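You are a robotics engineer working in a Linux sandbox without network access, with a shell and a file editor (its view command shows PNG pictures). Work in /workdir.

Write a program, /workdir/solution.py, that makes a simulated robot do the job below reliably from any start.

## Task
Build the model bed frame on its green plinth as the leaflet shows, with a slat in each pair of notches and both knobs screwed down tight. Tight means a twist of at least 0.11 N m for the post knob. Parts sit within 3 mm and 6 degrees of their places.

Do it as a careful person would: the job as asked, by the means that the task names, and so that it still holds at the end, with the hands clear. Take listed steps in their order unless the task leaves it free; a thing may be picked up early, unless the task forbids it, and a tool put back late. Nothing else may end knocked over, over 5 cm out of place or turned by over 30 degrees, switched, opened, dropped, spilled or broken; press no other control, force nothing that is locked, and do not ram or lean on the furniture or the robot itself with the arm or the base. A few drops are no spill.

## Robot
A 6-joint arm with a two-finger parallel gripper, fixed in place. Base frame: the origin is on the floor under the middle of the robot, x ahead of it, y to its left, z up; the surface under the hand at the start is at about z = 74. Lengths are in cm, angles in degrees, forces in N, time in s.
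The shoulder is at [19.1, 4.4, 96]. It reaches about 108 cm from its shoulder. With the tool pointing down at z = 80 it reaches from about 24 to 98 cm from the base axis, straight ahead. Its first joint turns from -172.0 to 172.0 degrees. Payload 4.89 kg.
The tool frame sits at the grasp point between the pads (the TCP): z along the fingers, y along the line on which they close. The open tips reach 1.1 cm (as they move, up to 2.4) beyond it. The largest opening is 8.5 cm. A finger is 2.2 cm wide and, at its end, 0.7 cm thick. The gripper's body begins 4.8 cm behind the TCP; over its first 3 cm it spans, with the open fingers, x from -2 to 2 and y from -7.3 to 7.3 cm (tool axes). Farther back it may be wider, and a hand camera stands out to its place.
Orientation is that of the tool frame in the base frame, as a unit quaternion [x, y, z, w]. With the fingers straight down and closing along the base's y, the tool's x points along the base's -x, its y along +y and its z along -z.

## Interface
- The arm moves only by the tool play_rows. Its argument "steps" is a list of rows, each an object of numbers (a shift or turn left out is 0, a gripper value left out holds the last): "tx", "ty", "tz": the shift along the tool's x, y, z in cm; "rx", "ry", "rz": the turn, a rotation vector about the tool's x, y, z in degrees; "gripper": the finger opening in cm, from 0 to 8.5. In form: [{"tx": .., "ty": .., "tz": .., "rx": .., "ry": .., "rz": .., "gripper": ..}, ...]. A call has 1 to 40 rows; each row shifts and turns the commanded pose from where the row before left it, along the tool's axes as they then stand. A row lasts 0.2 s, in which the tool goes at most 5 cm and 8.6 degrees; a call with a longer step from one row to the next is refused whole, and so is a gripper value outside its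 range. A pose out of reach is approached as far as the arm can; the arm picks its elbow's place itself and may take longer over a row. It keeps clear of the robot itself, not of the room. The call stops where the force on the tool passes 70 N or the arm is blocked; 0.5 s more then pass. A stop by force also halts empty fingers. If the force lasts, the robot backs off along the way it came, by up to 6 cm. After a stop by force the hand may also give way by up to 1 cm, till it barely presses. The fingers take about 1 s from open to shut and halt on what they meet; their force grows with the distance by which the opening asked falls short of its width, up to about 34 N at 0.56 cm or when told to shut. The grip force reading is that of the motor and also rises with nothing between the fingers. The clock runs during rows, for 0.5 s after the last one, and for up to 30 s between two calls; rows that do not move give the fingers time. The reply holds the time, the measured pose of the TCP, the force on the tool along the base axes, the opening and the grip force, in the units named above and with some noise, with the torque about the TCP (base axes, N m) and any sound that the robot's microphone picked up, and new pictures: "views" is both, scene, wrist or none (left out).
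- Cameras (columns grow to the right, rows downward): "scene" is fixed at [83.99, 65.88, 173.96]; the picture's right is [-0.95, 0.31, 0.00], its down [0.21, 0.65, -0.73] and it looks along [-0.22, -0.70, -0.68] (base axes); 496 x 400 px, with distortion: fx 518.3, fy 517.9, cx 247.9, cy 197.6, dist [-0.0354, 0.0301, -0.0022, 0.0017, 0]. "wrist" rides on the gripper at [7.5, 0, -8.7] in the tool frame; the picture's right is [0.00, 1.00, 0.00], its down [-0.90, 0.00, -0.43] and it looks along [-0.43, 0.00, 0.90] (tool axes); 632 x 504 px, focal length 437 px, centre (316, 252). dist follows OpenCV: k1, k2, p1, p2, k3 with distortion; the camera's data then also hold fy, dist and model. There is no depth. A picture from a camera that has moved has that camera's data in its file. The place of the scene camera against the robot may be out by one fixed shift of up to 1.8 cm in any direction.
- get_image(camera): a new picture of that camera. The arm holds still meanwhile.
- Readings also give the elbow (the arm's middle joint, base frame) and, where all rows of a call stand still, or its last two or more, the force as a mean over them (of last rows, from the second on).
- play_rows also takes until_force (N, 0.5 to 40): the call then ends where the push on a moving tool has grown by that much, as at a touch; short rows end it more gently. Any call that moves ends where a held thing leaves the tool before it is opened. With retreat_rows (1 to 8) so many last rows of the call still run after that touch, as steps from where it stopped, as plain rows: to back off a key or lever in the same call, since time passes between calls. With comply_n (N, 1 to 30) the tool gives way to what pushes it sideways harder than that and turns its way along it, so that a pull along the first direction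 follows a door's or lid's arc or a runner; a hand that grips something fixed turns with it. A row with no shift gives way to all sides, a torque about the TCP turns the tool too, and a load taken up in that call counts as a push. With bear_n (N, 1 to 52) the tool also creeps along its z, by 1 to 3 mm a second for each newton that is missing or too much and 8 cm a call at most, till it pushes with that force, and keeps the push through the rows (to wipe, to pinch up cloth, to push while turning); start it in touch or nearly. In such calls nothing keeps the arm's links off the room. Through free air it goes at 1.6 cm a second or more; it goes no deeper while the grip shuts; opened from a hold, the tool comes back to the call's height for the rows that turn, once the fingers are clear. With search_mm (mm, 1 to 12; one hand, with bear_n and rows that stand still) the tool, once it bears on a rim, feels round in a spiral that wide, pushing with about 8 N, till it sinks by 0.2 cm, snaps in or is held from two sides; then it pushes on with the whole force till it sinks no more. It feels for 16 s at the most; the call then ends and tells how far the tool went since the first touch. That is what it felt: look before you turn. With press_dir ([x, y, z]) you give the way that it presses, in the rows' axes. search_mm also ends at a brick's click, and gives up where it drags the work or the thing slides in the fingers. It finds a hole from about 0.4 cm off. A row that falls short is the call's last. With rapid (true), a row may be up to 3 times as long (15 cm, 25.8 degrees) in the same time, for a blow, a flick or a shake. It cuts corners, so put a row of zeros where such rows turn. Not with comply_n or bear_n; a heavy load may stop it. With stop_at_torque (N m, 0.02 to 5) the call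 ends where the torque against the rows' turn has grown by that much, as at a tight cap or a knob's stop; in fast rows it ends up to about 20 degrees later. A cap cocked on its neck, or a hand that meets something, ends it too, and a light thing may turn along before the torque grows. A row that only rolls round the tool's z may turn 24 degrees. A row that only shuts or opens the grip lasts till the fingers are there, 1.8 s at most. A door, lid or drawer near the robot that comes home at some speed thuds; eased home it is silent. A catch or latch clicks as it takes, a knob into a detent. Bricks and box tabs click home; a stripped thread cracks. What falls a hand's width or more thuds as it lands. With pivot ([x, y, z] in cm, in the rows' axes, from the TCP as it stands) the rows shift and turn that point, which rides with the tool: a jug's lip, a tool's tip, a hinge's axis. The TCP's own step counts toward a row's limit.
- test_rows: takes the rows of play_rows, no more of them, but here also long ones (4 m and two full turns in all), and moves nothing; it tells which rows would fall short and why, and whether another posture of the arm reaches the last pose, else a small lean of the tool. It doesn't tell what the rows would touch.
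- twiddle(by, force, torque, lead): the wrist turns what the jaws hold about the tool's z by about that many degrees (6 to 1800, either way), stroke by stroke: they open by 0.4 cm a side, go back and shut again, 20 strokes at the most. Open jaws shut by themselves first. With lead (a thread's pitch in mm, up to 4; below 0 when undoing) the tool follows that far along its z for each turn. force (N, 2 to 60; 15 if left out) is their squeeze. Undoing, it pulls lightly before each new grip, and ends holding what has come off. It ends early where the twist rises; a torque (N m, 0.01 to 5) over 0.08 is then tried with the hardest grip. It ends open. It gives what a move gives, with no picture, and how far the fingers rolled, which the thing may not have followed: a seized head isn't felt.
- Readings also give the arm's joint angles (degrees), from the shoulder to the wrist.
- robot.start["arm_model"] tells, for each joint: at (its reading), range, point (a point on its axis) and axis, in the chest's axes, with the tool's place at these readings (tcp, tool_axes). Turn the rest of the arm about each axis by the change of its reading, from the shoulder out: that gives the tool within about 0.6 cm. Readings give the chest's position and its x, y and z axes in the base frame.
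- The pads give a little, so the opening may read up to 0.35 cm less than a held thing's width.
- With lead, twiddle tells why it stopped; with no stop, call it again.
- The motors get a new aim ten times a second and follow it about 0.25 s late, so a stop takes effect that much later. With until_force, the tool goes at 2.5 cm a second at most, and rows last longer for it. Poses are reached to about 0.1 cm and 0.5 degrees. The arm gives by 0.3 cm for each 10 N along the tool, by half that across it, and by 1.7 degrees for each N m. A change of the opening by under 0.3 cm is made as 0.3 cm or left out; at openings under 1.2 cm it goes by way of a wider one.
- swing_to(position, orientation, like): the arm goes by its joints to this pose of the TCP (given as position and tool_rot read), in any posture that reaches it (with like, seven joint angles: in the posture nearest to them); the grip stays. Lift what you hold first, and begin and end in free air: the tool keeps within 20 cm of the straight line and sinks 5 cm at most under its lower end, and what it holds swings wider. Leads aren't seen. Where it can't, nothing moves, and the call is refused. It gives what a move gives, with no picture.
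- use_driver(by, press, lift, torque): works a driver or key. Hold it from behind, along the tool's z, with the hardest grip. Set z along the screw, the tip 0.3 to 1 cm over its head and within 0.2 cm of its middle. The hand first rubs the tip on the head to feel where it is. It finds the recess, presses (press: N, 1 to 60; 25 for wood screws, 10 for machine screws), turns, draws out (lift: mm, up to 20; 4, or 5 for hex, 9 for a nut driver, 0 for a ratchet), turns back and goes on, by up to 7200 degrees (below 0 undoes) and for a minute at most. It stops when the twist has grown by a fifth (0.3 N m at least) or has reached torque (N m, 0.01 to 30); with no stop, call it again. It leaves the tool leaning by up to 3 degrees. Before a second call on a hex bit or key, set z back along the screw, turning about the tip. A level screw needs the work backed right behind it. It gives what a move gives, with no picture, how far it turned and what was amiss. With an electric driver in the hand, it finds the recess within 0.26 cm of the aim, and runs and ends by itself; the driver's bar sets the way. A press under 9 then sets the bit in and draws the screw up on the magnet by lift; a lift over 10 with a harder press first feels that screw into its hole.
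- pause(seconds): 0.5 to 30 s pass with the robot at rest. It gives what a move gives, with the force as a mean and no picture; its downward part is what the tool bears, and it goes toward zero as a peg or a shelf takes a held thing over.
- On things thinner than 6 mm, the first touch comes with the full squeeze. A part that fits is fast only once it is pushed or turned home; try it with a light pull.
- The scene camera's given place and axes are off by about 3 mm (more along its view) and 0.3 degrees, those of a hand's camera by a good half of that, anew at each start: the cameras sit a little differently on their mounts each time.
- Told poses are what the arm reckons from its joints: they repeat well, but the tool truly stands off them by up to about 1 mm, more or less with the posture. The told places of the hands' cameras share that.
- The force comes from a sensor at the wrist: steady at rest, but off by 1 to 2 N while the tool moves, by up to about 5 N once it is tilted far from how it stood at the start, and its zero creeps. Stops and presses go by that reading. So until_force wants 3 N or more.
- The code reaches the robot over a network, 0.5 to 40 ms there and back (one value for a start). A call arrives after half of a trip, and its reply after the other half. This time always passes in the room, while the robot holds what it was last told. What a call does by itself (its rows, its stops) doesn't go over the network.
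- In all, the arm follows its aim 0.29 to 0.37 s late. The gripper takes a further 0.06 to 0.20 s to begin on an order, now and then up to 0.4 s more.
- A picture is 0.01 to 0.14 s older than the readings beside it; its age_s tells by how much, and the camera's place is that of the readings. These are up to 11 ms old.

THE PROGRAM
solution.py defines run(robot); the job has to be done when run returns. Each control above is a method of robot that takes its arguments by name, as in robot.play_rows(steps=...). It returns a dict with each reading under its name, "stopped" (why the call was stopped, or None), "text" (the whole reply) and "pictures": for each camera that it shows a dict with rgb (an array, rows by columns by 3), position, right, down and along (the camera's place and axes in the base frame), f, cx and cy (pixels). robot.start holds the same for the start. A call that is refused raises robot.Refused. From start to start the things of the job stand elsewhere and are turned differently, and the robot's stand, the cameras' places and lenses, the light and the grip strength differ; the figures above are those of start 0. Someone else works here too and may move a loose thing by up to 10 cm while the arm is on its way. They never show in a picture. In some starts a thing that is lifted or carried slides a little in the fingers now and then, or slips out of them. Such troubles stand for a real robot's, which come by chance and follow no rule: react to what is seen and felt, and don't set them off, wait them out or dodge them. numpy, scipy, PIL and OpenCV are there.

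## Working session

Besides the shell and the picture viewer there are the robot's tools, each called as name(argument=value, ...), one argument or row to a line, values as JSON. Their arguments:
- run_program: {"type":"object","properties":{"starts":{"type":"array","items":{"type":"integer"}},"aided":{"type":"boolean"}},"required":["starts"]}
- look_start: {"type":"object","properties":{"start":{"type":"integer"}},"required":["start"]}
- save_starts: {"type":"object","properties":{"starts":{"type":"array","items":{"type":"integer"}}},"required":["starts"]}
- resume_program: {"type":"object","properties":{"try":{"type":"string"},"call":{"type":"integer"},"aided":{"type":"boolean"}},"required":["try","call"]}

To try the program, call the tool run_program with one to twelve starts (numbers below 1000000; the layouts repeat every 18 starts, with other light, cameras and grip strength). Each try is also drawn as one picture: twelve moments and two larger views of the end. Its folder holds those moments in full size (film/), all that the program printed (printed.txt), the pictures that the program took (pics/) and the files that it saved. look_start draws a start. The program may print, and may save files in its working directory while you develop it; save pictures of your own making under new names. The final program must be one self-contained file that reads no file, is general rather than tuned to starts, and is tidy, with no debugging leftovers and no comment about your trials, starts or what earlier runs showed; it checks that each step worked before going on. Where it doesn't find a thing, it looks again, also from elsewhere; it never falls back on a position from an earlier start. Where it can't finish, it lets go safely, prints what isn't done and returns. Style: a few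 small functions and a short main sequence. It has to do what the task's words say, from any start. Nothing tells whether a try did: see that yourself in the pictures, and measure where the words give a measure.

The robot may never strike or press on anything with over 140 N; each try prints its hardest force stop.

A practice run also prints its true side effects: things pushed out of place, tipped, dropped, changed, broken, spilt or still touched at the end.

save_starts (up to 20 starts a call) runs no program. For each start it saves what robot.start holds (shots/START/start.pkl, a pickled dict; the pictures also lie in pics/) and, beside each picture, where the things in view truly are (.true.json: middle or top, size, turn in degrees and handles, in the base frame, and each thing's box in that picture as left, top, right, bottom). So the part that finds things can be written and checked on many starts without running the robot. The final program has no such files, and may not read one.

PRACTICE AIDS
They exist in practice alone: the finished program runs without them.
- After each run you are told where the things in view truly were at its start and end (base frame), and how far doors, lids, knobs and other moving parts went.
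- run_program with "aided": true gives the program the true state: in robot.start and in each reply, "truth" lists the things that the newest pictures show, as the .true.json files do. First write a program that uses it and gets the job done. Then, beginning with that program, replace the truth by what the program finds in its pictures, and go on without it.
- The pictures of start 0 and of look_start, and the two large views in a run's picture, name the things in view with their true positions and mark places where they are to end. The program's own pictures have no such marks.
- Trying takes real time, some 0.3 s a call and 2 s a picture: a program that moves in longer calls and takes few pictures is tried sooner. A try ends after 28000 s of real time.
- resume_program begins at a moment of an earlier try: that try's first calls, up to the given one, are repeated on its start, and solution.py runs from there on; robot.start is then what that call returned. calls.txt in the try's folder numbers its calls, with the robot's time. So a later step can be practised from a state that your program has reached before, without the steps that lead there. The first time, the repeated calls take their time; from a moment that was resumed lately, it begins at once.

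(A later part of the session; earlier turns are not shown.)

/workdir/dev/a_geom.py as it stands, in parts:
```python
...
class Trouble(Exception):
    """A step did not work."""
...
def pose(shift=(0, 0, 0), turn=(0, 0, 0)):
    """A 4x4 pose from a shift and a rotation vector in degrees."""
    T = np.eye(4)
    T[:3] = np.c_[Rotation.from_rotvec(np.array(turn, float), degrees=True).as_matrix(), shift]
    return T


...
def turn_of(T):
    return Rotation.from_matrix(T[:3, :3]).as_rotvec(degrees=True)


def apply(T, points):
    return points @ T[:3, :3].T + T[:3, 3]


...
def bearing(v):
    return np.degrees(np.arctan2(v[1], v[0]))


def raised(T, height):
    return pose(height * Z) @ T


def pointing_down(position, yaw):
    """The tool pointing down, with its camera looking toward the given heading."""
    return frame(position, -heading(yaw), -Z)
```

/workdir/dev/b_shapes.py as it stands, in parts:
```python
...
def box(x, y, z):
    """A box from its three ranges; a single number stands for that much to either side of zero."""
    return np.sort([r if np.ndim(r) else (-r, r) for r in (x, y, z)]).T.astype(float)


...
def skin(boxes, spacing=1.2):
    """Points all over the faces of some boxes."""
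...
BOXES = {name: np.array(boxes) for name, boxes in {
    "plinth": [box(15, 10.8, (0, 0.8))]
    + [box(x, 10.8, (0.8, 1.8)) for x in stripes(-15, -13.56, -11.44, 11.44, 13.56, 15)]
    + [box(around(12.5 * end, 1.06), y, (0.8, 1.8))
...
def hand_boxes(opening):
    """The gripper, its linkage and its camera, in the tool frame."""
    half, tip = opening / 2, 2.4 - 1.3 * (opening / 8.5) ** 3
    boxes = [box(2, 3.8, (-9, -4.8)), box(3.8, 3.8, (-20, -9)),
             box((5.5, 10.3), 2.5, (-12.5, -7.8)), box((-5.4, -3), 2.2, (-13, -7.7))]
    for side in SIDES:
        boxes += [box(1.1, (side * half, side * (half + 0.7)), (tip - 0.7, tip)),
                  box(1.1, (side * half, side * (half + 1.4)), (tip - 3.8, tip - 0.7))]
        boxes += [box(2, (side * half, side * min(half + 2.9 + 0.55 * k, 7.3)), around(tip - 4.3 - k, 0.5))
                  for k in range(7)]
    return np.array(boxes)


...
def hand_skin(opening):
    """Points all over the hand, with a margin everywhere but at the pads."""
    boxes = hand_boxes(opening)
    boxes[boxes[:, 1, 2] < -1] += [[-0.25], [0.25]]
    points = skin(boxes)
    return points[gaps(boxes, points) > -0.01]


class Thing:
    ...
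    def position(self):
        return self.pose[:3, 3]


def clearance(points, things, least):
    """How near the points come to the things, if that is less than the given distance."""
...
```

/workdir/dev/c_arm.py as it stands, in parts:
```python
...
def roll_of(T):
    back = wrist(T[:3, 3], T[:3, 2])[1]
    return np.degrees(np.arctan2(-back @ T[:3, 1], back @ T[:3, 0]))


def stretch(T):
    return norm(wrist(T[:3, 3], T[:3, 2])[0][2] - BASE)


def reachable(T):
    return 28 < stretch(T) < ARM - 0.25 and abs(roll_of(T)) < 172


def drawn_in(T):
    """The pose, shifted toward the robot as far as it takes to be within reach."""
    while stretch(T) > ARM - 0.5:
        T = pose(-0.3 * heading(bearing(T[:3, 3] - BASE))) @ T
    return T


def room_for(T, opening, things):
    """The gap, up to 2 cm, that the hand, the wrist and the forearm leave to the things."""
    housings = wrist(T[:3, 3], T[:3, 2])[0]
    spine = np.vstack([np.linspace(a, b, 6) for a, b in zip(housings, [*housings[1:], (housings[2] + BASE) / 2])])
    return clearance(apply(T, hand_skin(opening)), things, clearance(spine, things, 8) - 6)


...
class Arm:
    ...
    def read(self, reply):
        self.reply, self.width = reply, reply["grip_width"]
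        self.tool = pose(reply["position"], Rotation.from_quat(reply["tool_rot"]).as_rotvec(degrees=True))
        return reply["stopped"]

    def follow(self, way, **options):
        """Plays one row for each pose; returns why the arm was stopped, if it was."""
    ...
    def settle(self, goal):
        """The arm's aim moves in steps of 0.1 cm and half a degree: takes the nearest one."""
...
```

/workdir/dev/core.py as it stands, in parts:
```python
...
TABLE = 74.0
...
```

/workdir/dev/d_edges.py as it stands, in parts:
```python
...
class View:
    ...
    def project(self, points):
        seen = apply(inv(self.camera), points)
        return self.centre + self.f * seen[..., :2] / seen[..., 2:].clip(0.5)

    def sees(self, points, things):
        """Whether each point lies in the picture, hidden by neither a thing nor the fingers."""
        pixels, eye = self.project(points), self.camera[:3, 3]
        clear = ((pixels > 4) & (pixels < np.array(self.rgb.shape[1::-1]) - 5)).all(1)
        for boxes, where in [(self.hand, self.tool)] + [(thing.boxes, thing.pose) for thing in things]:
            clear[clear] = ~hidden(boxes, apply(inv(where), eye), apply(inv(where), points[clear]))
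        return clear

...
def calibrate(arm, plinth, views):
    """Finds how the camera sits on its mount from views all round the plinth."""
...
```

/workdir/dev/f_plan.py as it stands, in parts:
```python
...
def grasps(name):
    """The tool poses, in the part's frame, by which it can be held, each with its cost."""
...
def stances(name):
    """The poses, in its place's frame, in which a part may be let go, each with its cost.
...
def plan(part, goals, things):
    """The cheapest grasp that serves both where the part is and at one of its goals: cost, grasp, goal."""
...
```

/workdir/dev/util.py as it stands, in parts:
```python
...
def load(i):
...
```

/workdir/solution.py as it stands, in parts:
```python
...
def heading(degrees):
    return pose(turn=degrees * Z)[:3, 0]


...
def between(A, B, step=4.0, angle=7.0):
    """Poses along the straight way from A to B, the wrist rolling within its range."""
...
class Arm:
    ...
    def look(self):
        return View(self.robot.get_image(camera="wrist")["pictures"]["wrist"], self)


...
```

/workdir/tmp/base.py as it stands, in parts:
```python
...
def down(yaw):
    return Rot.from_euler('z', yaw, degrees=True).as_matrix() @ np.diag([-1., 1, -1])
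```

```bash
cd /workdir; python - <<'E'
s=open('dev/b_shapes.py').read()
s=s.replace('''        boxes += [box(1.1, (side * half, side * (half + 0.7)), (tip - 0.7, tip)),
                  box(1.1, (side * half, side * (half + 1.4)), (tip - 3.8, tip - 0.7))]
''','''        boxes += [box(1.1, (side * half, side * (half + thick)), (tip - back, tip - front))
                  for thick, front, back in ((0.7, 0, 1), (1.05, 1, 2), (1.4, 2, 3.8))]
''')
open('dev/b_shapes.py','w').write(s)
E
cat > tmp/t3.py <<'E'
import sys; sys.path.insert(0,'/workdir/dev')
from util import *
from collections import Counter
def why(T,opening,things):
    if stretch(T)>ARM-.25: return 'far'
    if abs(roll_of(T))>172: return 'roll'
    if not reachable(raised(T,2)): return 'far2'
    if apply(T, hand_skin(opening))[:, 2].min() < TABLE: return 'table'
    for t in things:
        if room_for(T,opening,[t])<.15 or room_for(raised(T,4),opening,[t])<.15: return t.name
    return 'ok'
for i,hr,nm in ((0,59,'beam'),(4,73,'rail'),(9,69,'rail'),(11,74,'rail'),(13,80,'rail'),(2,72,'slat'),(5,80,'slat'),(16,85,'headboard'),(13,80,'knob')):
    arm,V,T0=load(i)
    for flip in (0,180):
        T=[Thing(t.name,t.pose) for t in T0]; bed=T[0].pose@pose(turn=flip*Z); done=[]
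        if abs(norm((bed@STEPS[0][1])[:2,3])-hr)>1: continue
        for name,place in STEPS:
            goals=[(c,bed@place@s) for c,s in stances(name)]
            for p in sorted([p for p in T if p.name==name and p not in done],key=lambda p:norm(p.position)):
                if name!=nm: g=1; break
                c,g,goal=plan(p,goals,T)
                if g is not None: break
            if g is None:
                o=[t for t in T if t is not p]; w=KINDS[name].width
                print(i,name,p.position,bearing(p.pose[:3,0]),Counter((why(p.pose@g,w+1.2,o),why(goals[0][1]@g,w+.6,o)) for _,g in grasps(name)))
            p.pose=bed@place; done.append(p)
E
OMP_NUM_THREADS=1 python tmp/t3.py
```

```text
0 beam [ 48.4 -22.1  74. ] -139.0 Counter({('headboard', 'roll'): 135, ('headboard', 'ok'): 92, ('headboard', 'headboard'): 42, ('headboard', 'far2'): 1})
4 rail [ 76.024 -15.287  74.   ] 134.0 Counter({('headboard', 'ok'): 177, ('headboard', 'headboard'): 76, ('headboard', 'footboard'): 9, ('ok', 'headboard'): 2, ('far', 'ok'): 2, ('far', 'footboard'): 2, ('far2', 'ok'): 2})
9 rail [101.949   2.631  74.   ] 94.0 Counter({('far', 'ok'): 181, ('far', 'headboard'): 78, ('far', 'footboard'): 11})
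11 rail [ 75.645 -21.311  74.   ] 130.0 Counter({('headboard', 'ok'): 175, ('headboard', 'headboard'): 76, ('headboard', 'footboard'): 9, ('far', 'ok'): 6, ('far', 'footboard'): 2, ('ok', 'headboard'): 1, ('knob', 'headboard'): 1})
13 rail [ 80.124 -14.487  74.   ] 134.0 Counter({('headboard', 'ok'): 161, ('headboard', 'headboard'): 68, ('far', 'ok'): 14, ('plinth', 'headboard'): 8, ('plinth', 'ok'): 6, ('headboard', 'footboard'): 4, ('far', 'footboard'): 4, ('plinth', 'footboard'): 3, ('ok', 'headboard'): 2})
5 slat [ 64.5 -86.8  74. ] -102.00000000000003 Counter({('far', 'ok'): 104, ('far', 'footboard'): 53, ('far', 'far'): 23})
5 slat [ 64.5 -86.8  74. ] -102.00000000000003 Counter({('far', 'roll'): 80, ('far', 'ok'): 52, ('far', 'footboard'): 29, ('far', 'far'): 19})
16 headboard [109.019 -20.487  74.   ] -33.0 Counter({('far', 'ok'): 164, ('far', 'far'): 26, ('ok', 'far'): 20})
13 knob [105.8 -22.6  74. ] -168.0 Counter({('far', 'ok'): 124, ('far', 'far'): 34, ('headboard', 'ok'): 13, ('far', 'far2'): 4, ('roll', 'ok'): 4, ('far2', 'ok'): 1})
```

```bash
cd /workdir; cat > dev/f_plan.py <<'E'
# ------------------------------------------------------------------ planning

# Where a part is gripped: its middle and width across the jaws, the height of the finger tips, the best
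# and the widest offset toward the camera's end; then what carries it, and how deep it is let down there.
Kind = namedtuple("Kind", "middle width tips offset span carrier depth")
KINDS = {
    "headboard": Kind(0, 0.8, 9.0, 3, 5, "plinth", 1.0),
    "footboard": Kind(0, 0.8, 4.3, 3, 5, "plinth", 1.0),
    "rail": Kind(0.45, 1.7, 0.4, 0, 9, "board", 4.2),
    "beam": Kind(0, 1.2, 0.3, 4.5, 7.5, "board", 4.2),
    "slat": Kind(0, 1.6, 0.2, 1, 6.5, "rail", 0.6),
    "knob": Kind(0, 2.4, 0.9, 0, 0, "headboard", 1.1),
}
STEPS = [("headboard", pose((-12.5, 0, 0.8), -90 * Z)), ("footboard", pose((12.5, 0, 0.8), 90 * Z)),
         ("rail", pose((0, -8, 3.8))), ("rail", pose((0, 8, 3.8), 180 * Z)), ("beam", pose((0, 0, 3.4))),
         *[("slat", pose((x, 0, 5), 90 * Z)) for x in NOTCHES],
         *[("knob", pose((-12.5, 8 * side, 13.3))) for side in SIDES]]
Plan = namedtuple("Plan", "cost pick grasp goal")


@lru_cache
def grasps(name):
    """Ways to hold a part: the cost, and the tool's pose in the part's frame before and after the jaws shut.
    The two differ where the hand leans across the part, which the pads then turn in line with them."""
    kind, found = KINDS[name], []
    offsets = [x for x in kind.offset + 1.5 * np.arange(-8, 8) if abs(x) <= kind.span]
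    yaws, leans = (range(0, 360, 30), [0]) if name == "knob" else ((0, 180), (0, -7, 7, -14, 14))
    for yaw, offset, tilt, lean in product(yaws, offsets, range(-42, 43, 6), leans):
        height = kind.tips + np.radians(1.1 * abs(tilt) + (kind.width / 2 + 0.8) * abs(lean))
        tips = pose((0, kind.middle, height))
        hand = pointing_down(0 * Z, yaw) @ pose(offset * X, tilt * Y) @ pose(-2.4 * Z)
        cost = abs(tilt) / 8 + abs(offset - kind.offset) / 2 + abs(lean) / 1.5
        found.append((cost, tips @ pose(turn=lean * X) @ hand, tips @ hand))
    return found


def stances(name, seat):
    """The poses in which a part may be let go on its seat, each with its cost.
    A slat may lean with one edge in the notches, to keep the hand off the headboard."""
    yaws = {"knob": range(0, 360, 30), "slat": (0, 180), "beam": (0, 180)}.get(name, [0])
    found = [(0, seat)]
    for side, lean in product(SIDES, (12, 15, 18, 21) if name == "slat" else ()):
        found.append((lean / 2, seat @ pose((0, 0.72 * side, 0.2), -lean * side * X) @ pose(-0.8 * side * Y)))
    return [(cost, stance @ pose(turn=yaw * Z)) for (cost, stance), yaw in product(found, yaws)]


def strain(T, opening, things):
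    """What it costs to have the tool here; infinite where it can't be."""
    if not (reachable(T) and reachable(raised(T, 2))) or apply(T, hand_skin(opening))[:, 2].min() < TABLE:
        return np.inf
    gap = room_for(T, opening, things)
    if gap < 0.15 or room_for(raised(T, 4), opening, things) < 0.15:
        return np.inf
    return max(0, 1 - gap) + max(0, abs(roll_of(T)) - 130) / 80 + max(0, stretch(T) - ARM + 2.5)


def plan(part, goals, things):
    """The cheapest way to take the part where it is and bring it to one of its goals, or None."""
    others, width, best = [thing for thing in things if thing is not part], KINDS[part.name].width, None
    for cost, pick, grasp in sorted(grasps(part.name), key=lambda way: way[0]):
        limit = best.cost if best else np.inf
        if cost + min(extra for extra, _ in goals) < limit:
            cost += strain(part.pose @ pick, width + 1.2, others)
        for extra, goal in goals:
            on_stud = part.name == "knob" and goal[2, 3] > TABLE + 5
            if cost + extra < limit and not (on_stud and grasp[2, 2] > -0.999):
                total = cost + extra + strain(goal @ grasp, width + 0.5, others)
                if total < limit:
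                    best, limit = Plan(total, pick, grasp, goal), total
    return best


def first_plan(name, goals, loose, things):
    """The nearest loose part of that name which can go straight to its goal, and how."""
    for part in sorted((part for part in loose if part.name == name), key=lambda part: norm(part.position)):
        if way := plan(part, goals, things):
            return part, way
    return None, None


def effort(bed, loose, fixed):
    """What the whole job would cost with the bed's head at this end."""
    loose = [Thing(part.name, part.pose) for part in loose]
    things, total = loose + fixed, 0
    for name, place in STEPS:
        goals = stances(name, bed @ place)
        if min(strain(goal @ pointing_down(3 * Z, 0), 0, []) for _, goal in goals) == np.inf:
            total += 200 if name == "knob" else 0
        part, way = first_plan(name, goals, loose, things)
        total += way.cost if way else 30
        for part in [part or max((other for other in loose if other.name == name), key=lambda p: norm(p.position))]:
            part.pose = bed @ place
            loose.remove(part)
    return total


E
cat > tmp/t2.py <<'E'
import sys; sys.path.insert(0,'/workdir/dev')
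from util import *
for i in map(int,sys.argv[1:]):
    arm,V,T0=load(i)
    for flip in (0,180):
        T=[Thing(t.name,t.pose) for t in T0]; bed=T[0].pose@pose(turn=flip*Z); out=[]; t0=time.time(); loose=[t for t in T if t.name in KINDS]
        for name,place in STEPS:
            p,w=first_plan(name,stances(name,bed@place),loose,T)
            if w is None: out.append(name[:2]+' ---'); p=max([t for t in loose if t.name==name],key=lambda p:norm(p.position))
            else:
                c,pk,g,goal=w
                tilt=np.degrees(np.arcsin(g[:3,0]@Z)); off=(g@pose(2.4*Z))[0,3]*np.sign(g[0,0]); lean=np.degrees(np.arccos(goal[2,2].clip(-1,1))); pl=norm(turn_of(inv(pk)@g))
                out.append('%s %.1f'%(name[:2],c)+(' t%d'%round(tilt) if abs(tilt)>1 else '')+(' o%.1f'%off if abs(off-KINDS[name].offset)>.1 else '')+(' l%d'%round(lean) if lean>1 else '')+(' PL%d'%round(pl) if pl>1 else ''))
            p.pose=bed@place; loose.remove(p)
        print(i,'r%.0f'%norm((bed@STEPS[0][1])[:2,3]),'|'.join(out),'%.0fs'%(time.time()-t0),flush=True)
E
export OMP_NUM_THREADS=1 OPENBLAS_NUM_THREADS=1; (timeout 560 python tmp/t2.py 0 1 2 3 4 5 6 7 8 > tmp/o1.txt &  timeout 560 python tmp/t2.py 9 10 11 12 13 14 15 16 17 > tmp/o2.txt; wait); cat tmp/o1.txt tmp/o2.txt | sed 's/sl 0.8|//g; s/ 0.0|/|/g'
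```

```text
0 r59 he|fo|ra 0.4|ra|be 5.4 PL7|sl 10.4 o2.5 l18|kn|kn 0.0 8s
0 r83 he|fo|ra|ra 0.2|be 0.7|sl 10.4 o2.5 l18|kn|kn 0.0 5s
1 r85 he|fo|ra|ra 0.4|be|sl 10.4 o2.5 l18|kn|kn 0.0 7s
1 r60 he|fo|ra 0.4|ra|be|sl 10.4 o2.5 l18|kn|kn 0.0 7s
2 r96 he ---|fo|ra|ra 0.5|be|sl 10.7 t-6 l18|sl 1.9 t-12|kn ---|kn --- 9s
2 r72 he 2.2 t-18|fo 1.6|ra 0.4|ra|be|sl 10.7 t-6 l18|sl 1.9 t-12|kn|kn 0.0 8s
3 r79 he|fo|ra 4.8 t-6 o7.5|ra|be|sl 10.4 o2.5 l18|sl 2.7 t-6 o2.5|kn|kn 0.0 7s
3 r71 he|fo 1.0|ra 0.6|ra|be|sl 10.4 o2.5 l18|sl 2.7 t-6 o2.5|kn|kn 0.0 5s
4 r73 he 0.8 t-6|fo|ra 6.9 o3.0 PL7|ra|be|sl 10.4 o2.5 l18|kn|kn 0.0 6s
4 r68 he 1.2 t-6|fo|ra 2.2 o3.0|ra|be|sl 10.4 o2.5 l18|kn|kn 0.0 6s
5 r80 he 1.5 t-6|fo 0.4|ra|ra 3.1 o-4.5|be|sl 10.4 o2.5 l18|sl 3.8 t-6|sl 13.0 t-30 o5.5 PL7|kn|kn 0.0 6s
5 r80 he 1.8 t-6|fo|ra|ra 2.2 o-3.0|be|sl 10.4 o2.5 l18|sl 4.7 t12 o2.5|sl 15.6 t-30 o2.5 PL14|kn|kn 0.0 8s
6 r87 he 4.4 t-24|fo|ra|ra 0.5|be|sl 10.4 o2.5 l18|sl 2.0 t-12|kn|kn 0.0 8s
6 r63 he 4.4 t-24|fo|ra 0.5|ra|be 1.4 o6.0|sl 10.4 o2.5 l18|sl 2.0 t-12|kn|kn 0.0 8s
7 r93 he|fo|ra|ra 0.9 t6|be 0.5|sl 10.4 o2.5 l18|sl 0.9|sl 1.9 t-12|kn 1.1|kn 0.0 8s
7 r68 he|fo|ra 0.4|ra 1.6|be 0.5|sl 10.4 o2.5 l18|sl 0.9|sl 1.9 t-12|kn|kn 0.0 8s
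8 r63 he|fo|ra 0.3|ra 1.0 t6|be 0.8 o6.0|sl 10.4 o2.5 l18|kn|kn 0.0 7s
8 r85 he|fo|ra|ra 0.8 t-6|be 0.8 o6.0|sl 10.4 o2.5 l18|kn|kn 0.0 7s
9 r69 he 1.0|fo 0.4|ra|ra 9.3 PL14|be|sl 10.4 o2.5 l18|kn|kn 0.0 8s
9 r79 he|fo|ra|ra 9.3 PL14|be|sl 10.4 o2.5 l18|kn|kn 0.0 7s
10 r63 he|fo|ra 0.2|ra 2.9 t18|be|sl 10.4 o2.5 l18|sl 1.4|kn|kn --- 6s
10 r87 he|fo|ra|ra 2.5 t18|be|sl 10.4 o2.5 l18|kn|kn --- 6s
11 r74 he|fo|ra 5.4 PL7|ra|be|sl 10.4 o2.5 l18|kn|kn 0.0 7s
11 r68 he 0.1|fo 0.2|ra 0.6|ra|be|sl 10.4 o2.5 l18|sl 1.0|kn|kn 0.0 5s
12 r82 he|fo|ra 0.2|ra|be|sl 10.4 o2.5 l18|sl 0.9|sl 1.2 o2.5|kn|kn --- 7s
12 r74 he 0.3|fo 0.4|ra|ra|be|sl 10.4 o2.5 l18|sl 0.9|sl 1.2 o2.5|kn|kn --- 5s
13 r80 he 1.0|fo|ra|ra ---|be|sl 10.4 o2.5 l18|sl 1.0|kn|kn --- 11s
13 r71 he 0.6|fo 0.4|ra|ra 9.6 PL14|be|sl 10.4 o2.5 l18|sl 1.7 o2.5|kn|kn --- 7s
14 r87 he|fo|ra|ra 3.1 o-4.5|be|sl 10.4 o2.5 l18|kn|kn 0.5 8s
14 r76 he 0.3|fo 0.3|ra|ra 2.2 o-3.0|be|sl 10.4 o2.5 l18|kn|kn 0.0 5s
15 r90 he|fo 0.3|ra 2.0 o-3.0|ra|be|sl 10.4 o2.5 l18|kn|kn --- 7s
15 r77 he 0.5|fo|ra 1.4 t6|ra|be|sl 10.4 o2.5 l18|kn|kn 0.0 7s
16 r85 he ---|fo|ra 0.5|ra 1.7 t6|be|sl 10.4 o2.5 l18|sl 1.2 o2.5|kn|kn 0.0 7s
16 r76 he 4.5 t-36|fo 0.4|ra|ra 1.7 t6|be|sl 10.4 o2.5 l18|sl 1.2 o2.5|kn|kn 0.0 5s
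17 r84 he 2.0 t-12|fo|ra 0.7|ra 3.0 t-24|be|sl 10.4 o2.5 l18|sl 1.4|kn|kn 0.0 6s
17 r78 he 1.5 t-12|fo 0.5|ra 0.7|ra 3.0 t-24|be|sl 10.4 o2.5 l18|sl 1.4|kn|kn 0.0 5s
```

```bash
cd /workdir; python - <<'E'
s=open('dev/f_plan.py').read()
s=s.replace('Kind(0, 1.6, 0.2, 1, 6.5, "rail", 0.6)','Kind(0, 1.6, 0.2, 1, 6.5, "rail", 1.8)')
open('dev/f_plan.py','w').write(s)
E
cat > dev/g_hand.py <<'E'
# ------------------------------------------------------------------ handling

ON_TABLE, IN_HAND = (0.6, 0.6, 0.1, 0, 0, 4), (0.6, 0.15, 0.6, 2, 5, 1)
WHOLE_BED, ON_BED = (0.4, 0.4, 0.15, 0.2, 0.2, 1.5), (0.1, 0.1, 0, 0, 0, 0.5)


class Bench:
    """The arm, and what it knows of the things round it. The plinth comes first in the bed."""

    def __init__(self, robot):
        self.arm, self.bed, self.loose, self.fixed = Arm(robot), [], [], []

    @property
    def things(self):
        return self.bed + self.loose + self.fixed

    def travel(self, goal, part=None):
        """Goes up, across and down, as low as leaves room for the hand and the part that it holds."""
        arm, others = self.arm, [thing for thing in self.things if thing is not part]
        grip = inv(arm.tool) @ part.pose if part else np.eye(4)
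        load, opening = apply(grip, skin(part.boxes)) if part else np.zeros((1, 3)), round(arm.width, 1)
        for height in np.arange(max(arm.tool[2, 3], goal[2, 3]), TABLE + 55, 2):
            up, across = (drawn_in(raised(T, height - T[2, 3])) for T in (arm.tool, goal))
            if all(clearance(apply(T, load), others, room_for(T, opening, others)) > 1.2
                   for T in between(up, across, 2.5)):
                return self.move([up, up, across, across, goal], part)
        raise Trouble("no clear way")

    def move(self, goals, part=None, **options):
        """Moves the arm and, with it, the part that it holds; returns whether it touched something."""
        grip = inv(self.arm.tool) @ part.pose if part else None
        stopped = self.arm.move(*goals, **options)
        log('   move', self.arm.tool[:3, 3], 'F', self.arm.reply['wrist_force'], 'w', self.arm.width, stopped or '')  # dev
        if part:
            part.pose = self.arm.tool @ grip
            if self.arm.width < KINDS[part.name].width - 0.5:
                raise Trouble(f"the {part.name} slipped out")
        if stopped and "until_force" not in options:
            raise Trouble(f"the arm was stopped: {stopped}")
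        return bool(stopped)

    def seat(self, name, place):
        """Where a part belongs, as the things that carry its two ends really stand."""
        nominal, ends = self.bed[0].pose @ place, []
        for end in SIDES:
            point = apply(place, end * X * BOXES[name][:, 1, 0].max())
            carrier = min((thing for thing in self.bed if KINDS[name].carrier in thing.name),
                          key=lambda thing: norm(thing.place[:3, 3] - point))
            ends.append(apply(carrier.pose @ inv(carrier.place), point))
        return pose([*np.mean(ends, 0)[:2], nominal[2, 3]], bearing(ends[1] - ends[0]) * Z)

    def watch_bed(self, view):
        """Fixes the bed as a whole, then each of its parts."""
        before = self.bed[0].pose  # dev
        q = fit(self.bed, [view], self.things, WHOLE_BED)  # dev
        log('   bed q%.2f' % q, diff(before, self.bed[0].pose))  # dev
        if q < 0.4:
            raise Trouble("the bed isn't where it was")


def take(bench, part, way):
    """Looks at the part from close by, grips it and lifts it a little."""
    arm, width = bench.arm, KINDS[part.name].width
    arm.grip(width + 1.2)
    bench.travel(drawn_in(raised(part.pose @ way.pick, 7)))
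    before = part.pose  # dev
    q = fit([part], [arm.look()], bench.things, ON_TABLE)  # dev
    log('   part q%.2f' % q, diff(before, part.pose), 'truth', against_truth(part))  # dev
    if q < 0.5:
        raise Trouble(f"the {part.name} isn't where it was")
    pick = part.pose @ way.pick
    if bench.move([raised(pick, 2), pick], step=0.5, until_force=5):
        raise Trouble(f"the fingers met something at the {part.name}")
    arm.settle(pick)
    slack = inv(pick) @ arm.tool
    arm.grip(0)
    log('   grip', arm.width, arm.reply['finger_force'], arm.reply['wrist_force'], diff(pick, arm.tool))  # dev
    if abs(arm.width - width + 0.1) > 0.35:
        raise Trouble(f"the {part.name} isn't in the fingers")
    part.pose = arm.tool @ inv(way.grasp @ pose(slack[:3, 3] * (1, 0, 1)))
    bench.move([raised(arm.tool, 2)], part, step=1.5)


def insert(bench, part, way, place):
    """Carries the part to its seat, lines it up by sight and lets it down."""
    arm, depth = bench.arm, KINDS[part.name].depth
    stance = inv(bench.seat(part.name, place)) @ way.goal
    aside = pose(0.8 * bench.bed[0].pose[:3, 0] + (depth + 1) * Z)
    bench.travel(aside @ way.goal @ inv(part.pose) @ arm.tool, part)
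    view = arm.look()
    before = part.pose  # dev
    q = fit([part], [view], bench.things, IN_HAND)  # dev
    log('   held q%.2f' % q, diff(before, part.pose), 'truth', against_truth(part))  # dev
    bench.watch_bed(view)
    keep(view, bench.things)  # dev
    goal, grip = bench.seat(part.name, place) @ stance, inv(arm.tool) @ part.pose
    bench.move([raised(goal, depth + 0.4) @ inv(grip)], part, step=1)
    arm.settle(raised(goal, depth + 0.4) @ inv(grip))
    part.pose = arm.tool @ grip
    log('   lined', diff(goal, part.pose))  # dev
    bench.move([raised(arm.tool, goal[2, 3] - part.position[2] - 0.2)], part, step=0.2, until_force=4)
    log('   down', diff(goal, part.pose), arm.reply['ft_torque'])  # dev
    if part.position[2] > goal[2, 3] + 0.25:
        arm.read(arm.robot.play_rows(steps=[{}] * 3, bear_n=8, search_mm=3, press_dir=list(-arm.tool[2, :3])))
        part.pose = arm.tool @ grip
        log('   search', diff(goal, part.pose), arm.reply['text'])  # dev
    if part.position[2] > goal[2, 3] + 0.25:
        raise Trouble(f"the {part.name} doesn't go in")


def release(bench, part, place):
    arm = bench.arm
    arm.grip(KINDS[part.name].width + 0.5)
    bench.move([raised(arm.tool, 2), drawn_in(raised(arm.tool, 9))], step=2)
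    part.pose, part.place = bench.seat(part.name, place), place
    view = arm.look()
    bench.watch_bed(view)
    seat = part.pose = bench.seat(part.name, place)
    q = fit([part], [view], bench.things, (0.3, 0.3, 0.3, 5, 2, 1))
    log('   placed q%.2f' % q, diff(seat, part.pose), 'truth', against_truth(part))  # dev
    keep(view, bench.things)  # dev
    part.pose = seat
    fit([part], [view], bench.things, ON_BED)
    bench.loose.remove(part)
    bench.bed.append(part)


E
cat > dev/z_dev.py <<'E'

import time, pickle
np.set_printoptions(precision=2, suppress=True, linewidth=200)
NAMES={'model plinth':'plinth','model headboard':'headboard','model footboard':'footboard','side rail':'rail','center beam':'beam','bed slat':'slat','post knob':'knob','bed frame leaflet':'leaflet'}
DEV=dict(truth=[],n=0,arm=None)
def log(*a): print('%6.1f'%DEV['arm'].reply['time'] if DEV['arm'] else '',*a)
def diff(A,B):
    D=inv(A)@B; return '%s %s'%(D[:3,3],np.round(turn_of(D),1))
def truth_thing(t):
    k=NAMES[t['name']]; y=t['yaw']+{'headboard':-90,'footboard':-90,'slat':90}.get(k,0)
    return Thing(k,pose([*t['centre'][:2],t['centre'][2]-t['size'][2]/2],y*Z)@pose([0,-{'headboard':.7,'footboard':.7,'rail':.45}.get(k,0),0]))
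def against_truth(part):
    c=[(truth_thing(t),t['tilt']) for t in DEV['truth'] if NAMES.get(t['name'])==part.name]
    if not c: return None
    t,tilt=min(c,key=lambda t:norm(t[0].position-part.position))
    return '%s yaw %.1f tilt %s'%(apply(inv(part.pose),t.position),(bearing(t.pose[:3,0])-bearing(part.pose[:3,0])+90)%180-90,tilt)
def keep(view,things):
    im=cv2.resize(view.rgb[...,::-1].clip(0,255).astype(np.uint8),None,fx=2,fy=2,interpolation=cv2.INTER_CUBIC)
    for t in things:
        if t.name=='leaflet': continue
        P=apply(t.pose,EDGES[t.name][:,0]); P=P[view.sees(P,things)]
        for u in (view.project(P)+.5)*2-.5: cv2.circle(im,(int(round(u[0])),int(round(u[1]))),1,(0,255,0),-1)
    DEV['n']+=1; cv2.imwrite('ov%02d.jpg'%DEV['n'],im); log('   saved ov%02d'%DEV['n'])
class Spy:
    def __init__(s,robot): s.r=robot; s.start=robot.start; s.Refused=robot.Refused; DEV['truth']=robot.start.get('truth',[])
    def __getattr__(s,k):
        def call(**kw):
            o=getattr(s.r,k)(**kw)
            if k=='get_image': DEV['truth']=o.get('truth',[])
            return o
        return call
E
cat > dev/y_main.py <<'E'

def run(robot):
    bench=Bench(Spy(robot)); arm=DEV['arm']=bench.arm
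    seen={}
    def note():
        for t in DEV['truth']:
            if t['name'] in NAMES: seen[t['name'],tuple(t['centre'])]=truth_thing(t)
    note()
    arm.move(raised(arm.tool,8))
    c=[t for t in seen.values() if t.name=='plinth'][0].position; az=bearing(c)
    arm.move(pointing_down(66*heading(az+20)+115*Z,az+20)); arm.look(); note()
    views=[]
    for d,h in ((135,98),(45,94),(-45,98),(-135,94)):
        arm.move(pointing_down(np.r_[c[:2],h],az+d-10)); views.append(arm.look()); note()
    things=list(seen.values())
    for t in things: t.pose[2,3]=TABLE
    plinth=[t for t in things if t.name=='plinth'][0]
    bench.bed=[plinth]; bench.loose=[t for t in things if t.name in KINDS]; bench.fixed=[t for t in things if t.name=='leaflet']
    log(len(bench.loose),len(bench.fixed),'calib',calibrate(arm,plinth,views),diff(MOUNT,arm.mount))
    plinth.pose=min((plinth.pose@pose(turn=y*Z) for y in (0,180)),key=lambda b:effort(b,bench.loose,bench.fixed+[plinth]))
    for name,place in STEPS[:11]:
        part,way=first_plan(name,stances(name,bench.seat(name,place)),bench.loose,bench.things)
        log(name,'cost %.1f'%way.cost)
        take(bench,part,way); insert(bench,part,way,place); release(bench,part,place)
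E
cat > dev/mk.sh <<'E'
cd /workdir; cat dev/[a-h]_*.py dev/z_dev.py dev/y_main.py > solution.py; python -m py_compile solution.py && wc -l solution.py
E
sh dev/mk.sh
```

```text
692 solution.py
```

run_program(
  starts=[0],
  aided=true,
)

```text
start 0: the program crashed; ended at 203 s after 88 calls; force stops 0; side effects: none; picture: runs/012_start0/film.png
truly, at the start (base frame, cm): model plinth middle [60.9, -37.0, 74.9], turned -49.0 degrees; model headboard middle [91.2, -9.8, 80.8], turned -128.0 degrees; model footboard middle [39.0, -41.1, 77.6], turned -121.0 degrees; side rail middle [78.0, -22.6, 75.5], turned 137.0 degrees; side rail middle [82.9, -18.3, 75.5], turned 126.0 degrees; center beam middle [48.4, -22.1, 74.8], turned -139.0 degrees; bed slat middle [23.8, -42.6, 74.4], turned 92.0 degrees; bed slat middle [27.2, -66.6, 74.4], turned -138.0 degrees; bed slat middle [38.3, -23.6, 74.4], turned -45.0 degrees; bed slat middle [51.6, -56.6, 74.4], turned 63.0 degrees; bed slat middle [39.3, -69.2, 74.4], turned -138.0 degrees; bed slat middle [29.8, -53.1, 74.4], turned -30.0 degrees; post knob middle [71.5, 1.5, 75.4], turned 132.0 degrees; post knob middle [80.2, 0.0, 75.4], turned -129.0 degrees
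truly, at the end (base frame, cm): model plinth middle [61.0, -36.4, 74.9], turned -52.0 degrees; model headboard middle [68.3, -45.7, 81.8], turned 128.0 degrees; model footboard middle [53.8, -27.1, 78.6], turned -52.0 degrees; side rail middle [67.0, -31.8, 79.5], turned 128.0 degrees; side rail middle [55.1, -41.1, 79.5], turned -52.0 degrees; center beam middle [61.1, -36.4, 78.4], turned 128.0 degrees; bed slat middle [23.8, -42.6, 74.4], turned 92.0 degrees; bed slat middle [27.2, -66.6, 74.4], turned -138.0 degrees; bed slat middle [38.3, -23.6, 74.4], turned -45.0 degrees; bed slat middle [51.6, -56.6, 74.4], turned 63.0 degrees; bed slat middle [39.3, -69.2, 74.4], turned -138.0 degrees; bed slat middle [29.8, -53.1, 74.4], turned -30.0 degrees; post knob middle [71.5, 1.5, 75.4], turned 132.0 degrees; post knob middle [80.2, 0.0, 75.4], turned -129.0 degrees; bed frame leaflet middle [78.8, -61.2, 87.3], turned -129.0 degrees
.2 0.2] truth [ 0.02  0.02 -0.05] yaw 0.1 tilt 0
 158.6    saved ov08
 158.6 beam cost 4.8
 166.2    move [ 44.86 -24.79  83.78] F [0.1, -0.5, 0.0] w 2.48 
 166.2    part q0.72 [-0.15  0.04 -0.03] [0.  0.  0.3] truth [ 0.15 -0.04  0.03] yaw -0.3 tilt 0
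 169.9    move [ 44.98 -24.79  76.91] F [0.4, -0.3, 0.0] w 2.48 
 171.2    grip 1.2 34.0 [0.4, -0.4, 0.1] [-0.01 -0.03 -0.09] [ 0.  -0.1  0. ]
 172.2    move [ 44.93 -24.85  78.8 ] F [0.3, -0.4, -0.9] w 1.2 
 178.7    move [ 57.55 -33.05  85.98] F [0.4, -0.2, -0.1] w 1.2 
 178.7    held q0.97 [0.06 0.02 0.25] [ 0.   1.2 -0.1] truth [ 0.11 -0.05 -0.18] yaw 0.3 tilt 0
 178.7    bed q0.72 [ 0.05  0.02 -0.01] [-0.   0.1 -0.2]
 178.7    saved ov09
 180.0    move [ 58.05 -33.68  85.08] F [0.2, 0.0, -0.1] w 1.2 
 180.8    lined [0.03 0.04 4.57] [ 0.2 -0.  -0.2]
 185.8    move [ 58.05 -33.64  81.2 ] F [-0.1, -0.4, -0.8] w 1.2 stopped in row 22: the force on the tool changed by as much as was asked; the commanded pose now lies on the row's line, as far along as the tool got
 185.8    down [ 0.06 -0.    0.7 ] [ 0.2 -0.  -0.1] [-0.02, 0.02, 0.09]
 199.6    search [ 0.23 -0.46 -0.09] [-0.  -0.  -3.4] time: 199.6
position: [58.47, -33.06, 80.41]
tool_rot: [0.445, 0.896, 0.005, -0.009]
wrist_force: [-6.8, 6.9, 9.3]
mean force: [-0.71, -0.61, 6.68]
ft_torque: [-0.06, -0.09, 0.29]
grip_width: 1.2
finger_force: 34.6
joint angles: [-44.8, 32.4, 0.0, 101.4, 132.6, 89.8, 8.0]
elbow: [22.6, -15.5, 131.89]
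joints allow a turn about the tool's z of: [160.0, -180.0]
the tool went since the first touch: [0.45, 0.58, -0.04]
chest position: [-0.02, 0.02, 95.99]
chest axes: [[1.0, 0.0, 0.0003], [0.0, 1.0, -0.0003], [-0.0003, 0.0003, 1.0]]
 203.3    move [ 58.58 -33.29  89.09] F [0.1, 0.1, -0.1] w 1.72 
 203.3    bed q0.36 [ 0.22  0.23 -0.08] [ 0.   0.1 -2.4]
Traceback (most recent call last):
  File "solution.py", line 692, in run
    take(bench,part,way); insert(bench,part,way,place); release(bench,part,place)
                                                        ~~~~~~~^^^^^^^^^^^^^^^^^^
  File "solution.py", line 627, in release
    bench.watch_bed(view)
    ~~~~~~~~~~~~~~~^^^^^^
  File "solution.py", line 568, in watch_bed
    raise Trouble("the bed isn't where it was")
<run_path>.Trouble: the bed isn't where it was
```

```bash
cd /workdir; cut -c1-220 runs/012_start0/printed.txt | head -80; ls runs/012_start0
```

```text
  22.8 13 1 calib 0.999266862170088 [-0.05 -0.06 -0.02] [ 0. -0. -0.]
  22.8 headboard cost 0.0
  43.0    move [89.36 -7.4  92.55] F [-0.2, -0.2, -0.1] w 2.04 
  43.0    part q0.93 [-0.12 -0.02 -0.05] [-0.   0.  -0.1] truth [0.12 0.02 0.05] yaw 0.1 tilt 0
  47.1    move [89.38 -7.39 85.26] F [0.1, -0.2, 0.7] w 2.04 
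  49.4    grip 0.76 34.1 [0.2, -0.2, 0.0] [ 0.02 -0.05 -0.05] [ 0.  -0.6  0.1]
  50.4    move [89.32 -7.46 87.39] F [0.4, -0.3, -1.2] w 0.76 
  55.7    move [ 70.69 -43.89  88.33] F [0.2, 0.3, -1.6] w 0.8 
  55.7    held q0.75 [ 0.6  -0.04 -0.35] [-0.2 -3.3  0. ] truth [-0.25  0.04 -0.02] yaw -0.3 tilt 3
  55.7    bed q0.98 [ 0.02 -0.05  0.01] [ 0.  -0.  -0.1]
  55.7    saved ov01
  56.9    move [ 71.44 -44.41  87.88] F [0.2, -0.3, -1.2] w 0.8 
  58.5    lined [-0.   -0.02  1.36] [ 0.1 -0.2 -0.2]
  60.2    move [ 71.4  -44.57  87.34] F [0.0, -0.5, -0.1] w 0.8 stopped in row 6: the force on the tool changed by as much as was asked; the commanded pose now lies on the row's line, as far along as the tool got
  60.2    down [-0.04 -0.04  0.88] [ 0.1 -0.1 -0.1] [0.01, 0.09, 0.04]
  63.0    search [-0.06 -0.05  0.19] [ 0.  -0.1  0.2] time: 63.0
position: [71.37, -44.56, 86.65]
tool_rot: [0.937, 0.348, -0.027, 0.008]
wrist_force: [-0.2, 0.2, 1.0]
mean force: [-1.45, -1.34, 4.45]
ft_torque: [0.04, 0.14, -0.06]
grip_width: 0.8
finger_force: 33.9
joint angles: [-43.0, 48.1, 0.0, 62.0, 109.5, 93.2, 96.1]
elbow: [29.59, -21.1, 124.39]
joints allow a turn about the tool's z of: [70.0, -270.0]
the tool went since the first touch: [-0.02, 0.0, -0.7]
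chest position: [0.01, -0.01, 95.99]
chest axes: [[1.0, -0.0001, 0.0], [0.0001, 1.0, 0.0], [0.0, 0.0, 1.0]]
stopped in row 3: it sank and bears again, or is held from two sides; the commanded pose is now the measured one
  65.9    move [ 71.37 -44.55  95.63] F [-0.1, 0.1, -0.1] w 1.28 
  65.9    bed q0.99 [-0.05  0.04 -0.01] [0.  0.  0.1]
  65.9    placed q0.89 [-0.04 -0.02  0.1 ] [-0.1 -0.1  0.1] truth [0.04 0.03 0.1 ] yaw 0.3 tilt 0
  65.9    saved ov02
  65.9 footboard cost 0.0
  74.8    move [ 36.74 -39.02  87.71] F [0.2, -0.2, 0.3] w 2.0 
  74.8    part q0.90 [-0.05  0.06 -0.03] [-0.  -0.   0.4] truth [ 0.05 -0.06  0.03] yaw -0.4 tilt 0
  78.7    move [ 36.87 -39.07  80.63] F [0.2, -0.1, 0.2] w 2.0 
  81.6    grip 0.8 34.1 [0.1, 0.0, 0.0] [ 0.04 -0.03 -0.06] [ 0.2  0.2 -0.1]
  82.6    move [ 36.76 -39.05  82.77] F [0.1, -0.1, -1.2] w 0.8 
  86.5    move [ 50.05 -29.02  83.47] F [0.1, -0.1, -0.4] w 0.8 
  86.5    held q0.82 [-0.03  0.02 -0.22] [ 0.   0.1 -0.1] truth [ 0.01 -0.06  0.23] yaw -0.1 tilt 0
  86.5    bed q0.97 [-0.01  0.07  0.02] [ 0. -0. -0.]
  86.5    saved ov03
  87.4    move [ 50.4  -29.56  83.13] F [0.1, 0.2, -0.7] w 0.8 
  87.4    lined [-0.02 -0.03  1.33] [0.1 0.2 0.1]
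  89.9    move [ 50.43 -29.55  81.75] F [0.1, 0.0, 0.4] w 0.8 stopped in row 8: the force on the tool changed by as much as was asked; the commanded pose now lies on the row's line, as far along as the tool got
  89.9    down [-0.04 -0.02 -0.05] [0.  0.1 0.1] [-0.03, 0.06, 0.0]
  93.4    move [ 50.39 -29.51  90.83] F [0.3, 0.2, -0.1] w 1.32 
  93.4    bed q1.00 [ 0.02 -0.02  0.05] [ 0. -0.  0.]
  93.4    placed q0.88 [-0.09  0.    0.02] [0.1 0.7 0. ] truth [ 0.08 -0.01  0.11] yaw 0.3 tilt 0
  93.4    saved ov04
  93.4 rail cost 0.0
 101.2    move [ 77.98 -22.68  83.73] F [0.6, 0.0, 0.3] w 2.92 
 101.2    part q0.98 [0.02 0.07 0.  ] [ 0.   0.  -0.5] truth [-0.02 -0.07 -0.  ] yaw 0.5 tilt 0
 104.9    move [ 77.96 -22.58  76.87] F [0.5, 0.2, 0.2] w 2.92 
 108.0    grip 1.68 33.6 [0.6, -0.1, 0.3] [0.03 0.06 0.02] [ 0.4 -0.  -0.1]
 109.0    move [ 77.93 -22.57  78.76] F [0.0, 0.0, -0.2] w 1.68 
 112.1    move [ 66.05 -31.62  85.7 ] F [0.2, -0.3, 0.0] w 1.68 
 112.1    held q0.91 [ 0.01 -0.01  0.02] [-0.9  0.3 -0.2] truth [ 0.   -0.03 -0.06] yaw -0.4 tilt 1
 112.1    bed q0.96 [ 0.06  0.01 -0.02] [ 0.  -0.   0.1]
 112.1    saved ov05
 113.0    move [ 66.57 -32.05  85.17] F [0.2, 0.1, -0.3] w 1.68 
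 113.0    lined [ 0.03 -0.01  4.58] [-0.  -0.2 -0.2]
 118.6    move [ 66.57 -32.07  80.78] F [0.4, 0.2, 0.9] w 1.68 stopped in row 24: the force on the tool changed by as much as was asked; the commanded pose now lies on the row's line, as far along as the tool got
 118.6    down [-0.01  0.    0.19] [-0.   0.2 -0.2] [-0.16, -0.05, 0.03]
 121.5    move [ 66.56 -32.07  89.72] F [0.2, 0.0, 0.2] w 2.2 
 121.5    bed q0.86 [-0.36 -0.04 -0.07] [ 0. -0. -0.]
 121.5    placed q0.98 [0.3  0.07 0.15] [0.7 0.3 0.1] truth [ 0.02 -0.05  0.08] yaw 0.5 tilt 0
 121.5    saved ov06
 121.5 rail cost 0.2
 130.7    move [ 82.85 -18.28  83.79] F [-0.2, -0.3, 0.6] w 2.92 
 130.7    part q0.90 [-0.03  0.01 -0.02] [-0.  -0.   0.4] truth [ 0.03 -0.01  0.02] yaw -0.4 tilt 0
 134.8    move [ 82.9  -18.39  76.75] F [0.1, 0.0, 0.0] w 2.88 
 136.8    grip 1.68 33.8 [0.0, -0.2, 0.9] [-0.01 -0.04  0.04] [ 0.   0.3 -0.1]
 137.8    move [ 82.92 -18.3   78.73] F [0.4, -0.1, -0.6] w 1.68 
 146.5    move [ 54.82 -41.54  85.59] F [0.2, -0.2, -0.3] w 1.68 
 146.5    held q0.84 [-0.03 -0.02  0.04] [-0.5  0.1 -0. ] truth [0.   0.02 0.04] yaw -0.5 tilt 0
 146.5    bed q0.91 [ 0.01 -0.05  0.19] [-0.   0.   0.4]
 146.5    saved ov07
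calls.txt
film
film.png
ov01.jpg
ov02.jpg
ov03.jpg
ov04.jpg
ov05.jpg
ov06.jpg
ov07.jpg
ov08.jpg
ov09.jpg
pics
printed.txt
solution.py
```

View /workdir/runs/012_start0/ov09.jpg

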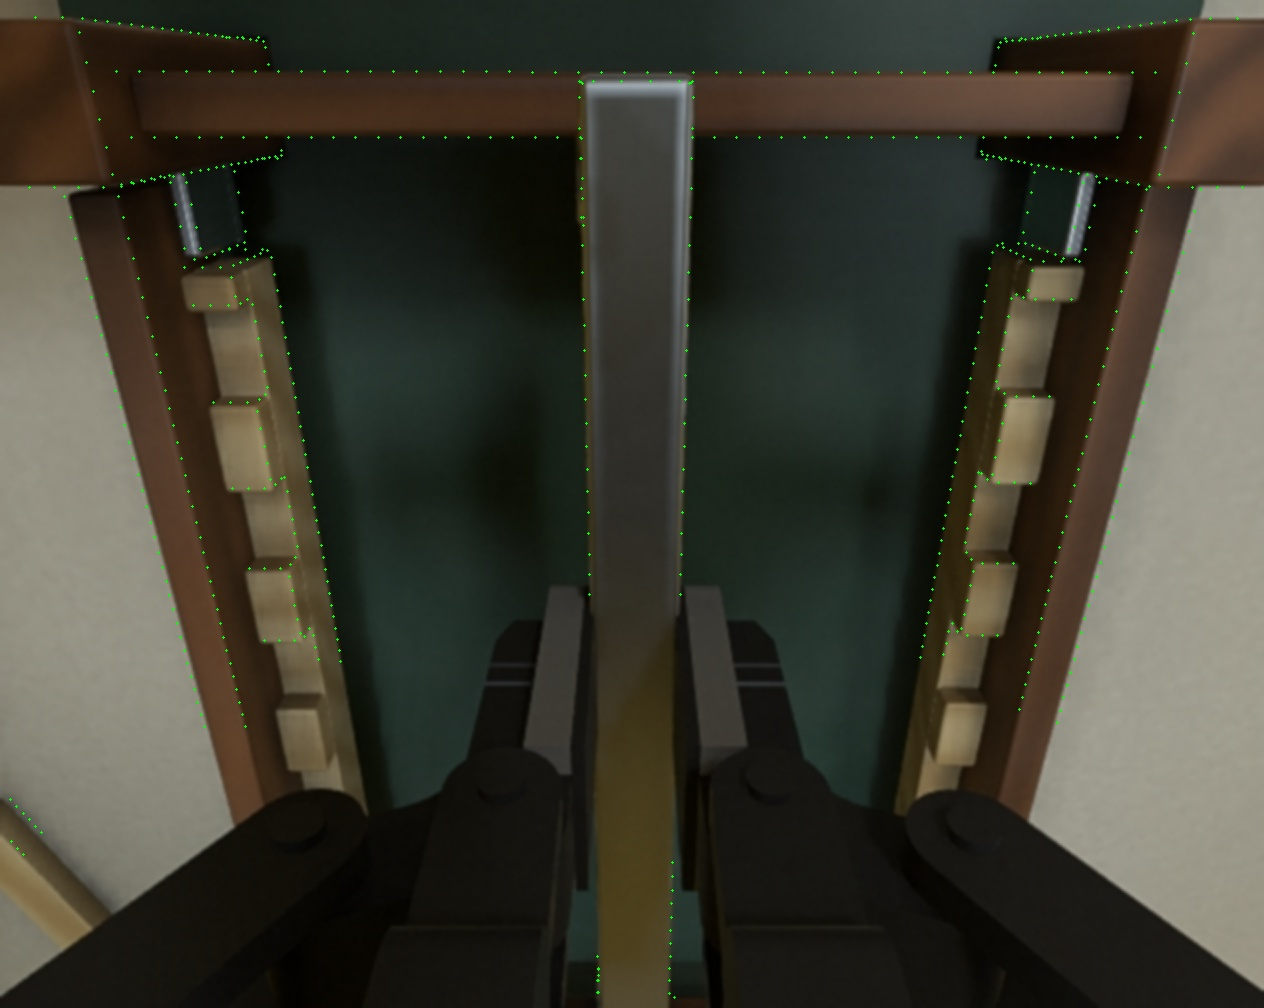

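```bash
cd /workdir; python - <<'E'
s=open('dev/b_shapes.py').read()
s=s.replace("(0, 0.8))]","(0, 1))]").replace("(0.8, 1.8)","(1, 1.8)")
open('dev/b_shapes.py','w').write(s)
s=open('dev/f_plan.py').read()
s=s.replace("0, 0.8), ","0, 1), ").replace("8, 3.8)","8, 4)").replace("0, 3.4)","0, 3.6)").replace("(x, 0, 5)","(x, 0, 5.2)").replace("13.3","13.5").replace('"plinth", 1.0','"plinth", 0.8')
open('dev/f_plan.py','w').write(s)
s=open('dev/g_hand.py').read()
a=s.index("    bench.move([raised(arm.tool, goal[2, 3]"); b=s.index("def release")
s=s[:a]+'''    bench.move([raised(arm.tool, goal[2, 3] - part.position[2] - 0.25)], part, step=0.2, until_force=7)
    log('   down', diff(goal, part.pose), arm.reply['ft_torque'])  # dev
    for radius in (0.12, 0.22):
        if part.position[2] > goal[2, 3] + 0.25:
            circle = [pose(radius * heading(a)) @ arm.tool for a in range(0, 361, 45)] + [arm.tool] * 3
            arm.follow(circle, bear_n=5, press_dir=list(-arm.tool[2, :3]))
            part.pose = arm.tool @ grip
            log('   WIGGLE', diff(goal, part.pose), arm.reply['wrist_force'], arm.reply['stopped'])  # dev
    if part.position[2] > goal[2, 3] + 0.25:
        log('   NOT IN')  # dev


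'''+s[b:]
open('dev/g_hand.py','w').write(s)
E
grep -n "STEPS =" -A4 dev/f_plan.py; grep -n '"plinth"' -A3 dev/b_shapes.py; sh dev/mk.sh
```

```text
14:STEPS = [("headboard", pose((-12.5, 0, 1), -90 * Z)), ("footboard", pose((12.5, 0, 1), 90 * Z)),
15-         ("rail", pose((0, -8, 4))), ("rail", pose((0, 8, 4), 180 * Z)), ("beam", pose((0, 0, 3.6))),
16-         *[("slat", pose((x, 0, 5.2), 90 * Z)) for x in NOTCHES],
17-         *[("knob", pose((-12.5, 8 * side, 13.5))) for side in SIDES]]
18-Plan = namedtuple("Plan", "cost pick grasp goal")
66:    "plinth": [box(15, 10.8, (0, 1))]
67-    + [box(x, 10.8, (1, 1.8)) for x in stripes(-15, -13.56, -11.44, 11.44, 13.56, 15)]
68-    + [box(around(12.5 * end, 1.06), y, (1, 1.8))
69-       for end in SIDES for y in stripes(-10.8, -9.06, -6.94, 6.94, 9.06, 10.8)],
694 solution.py
```

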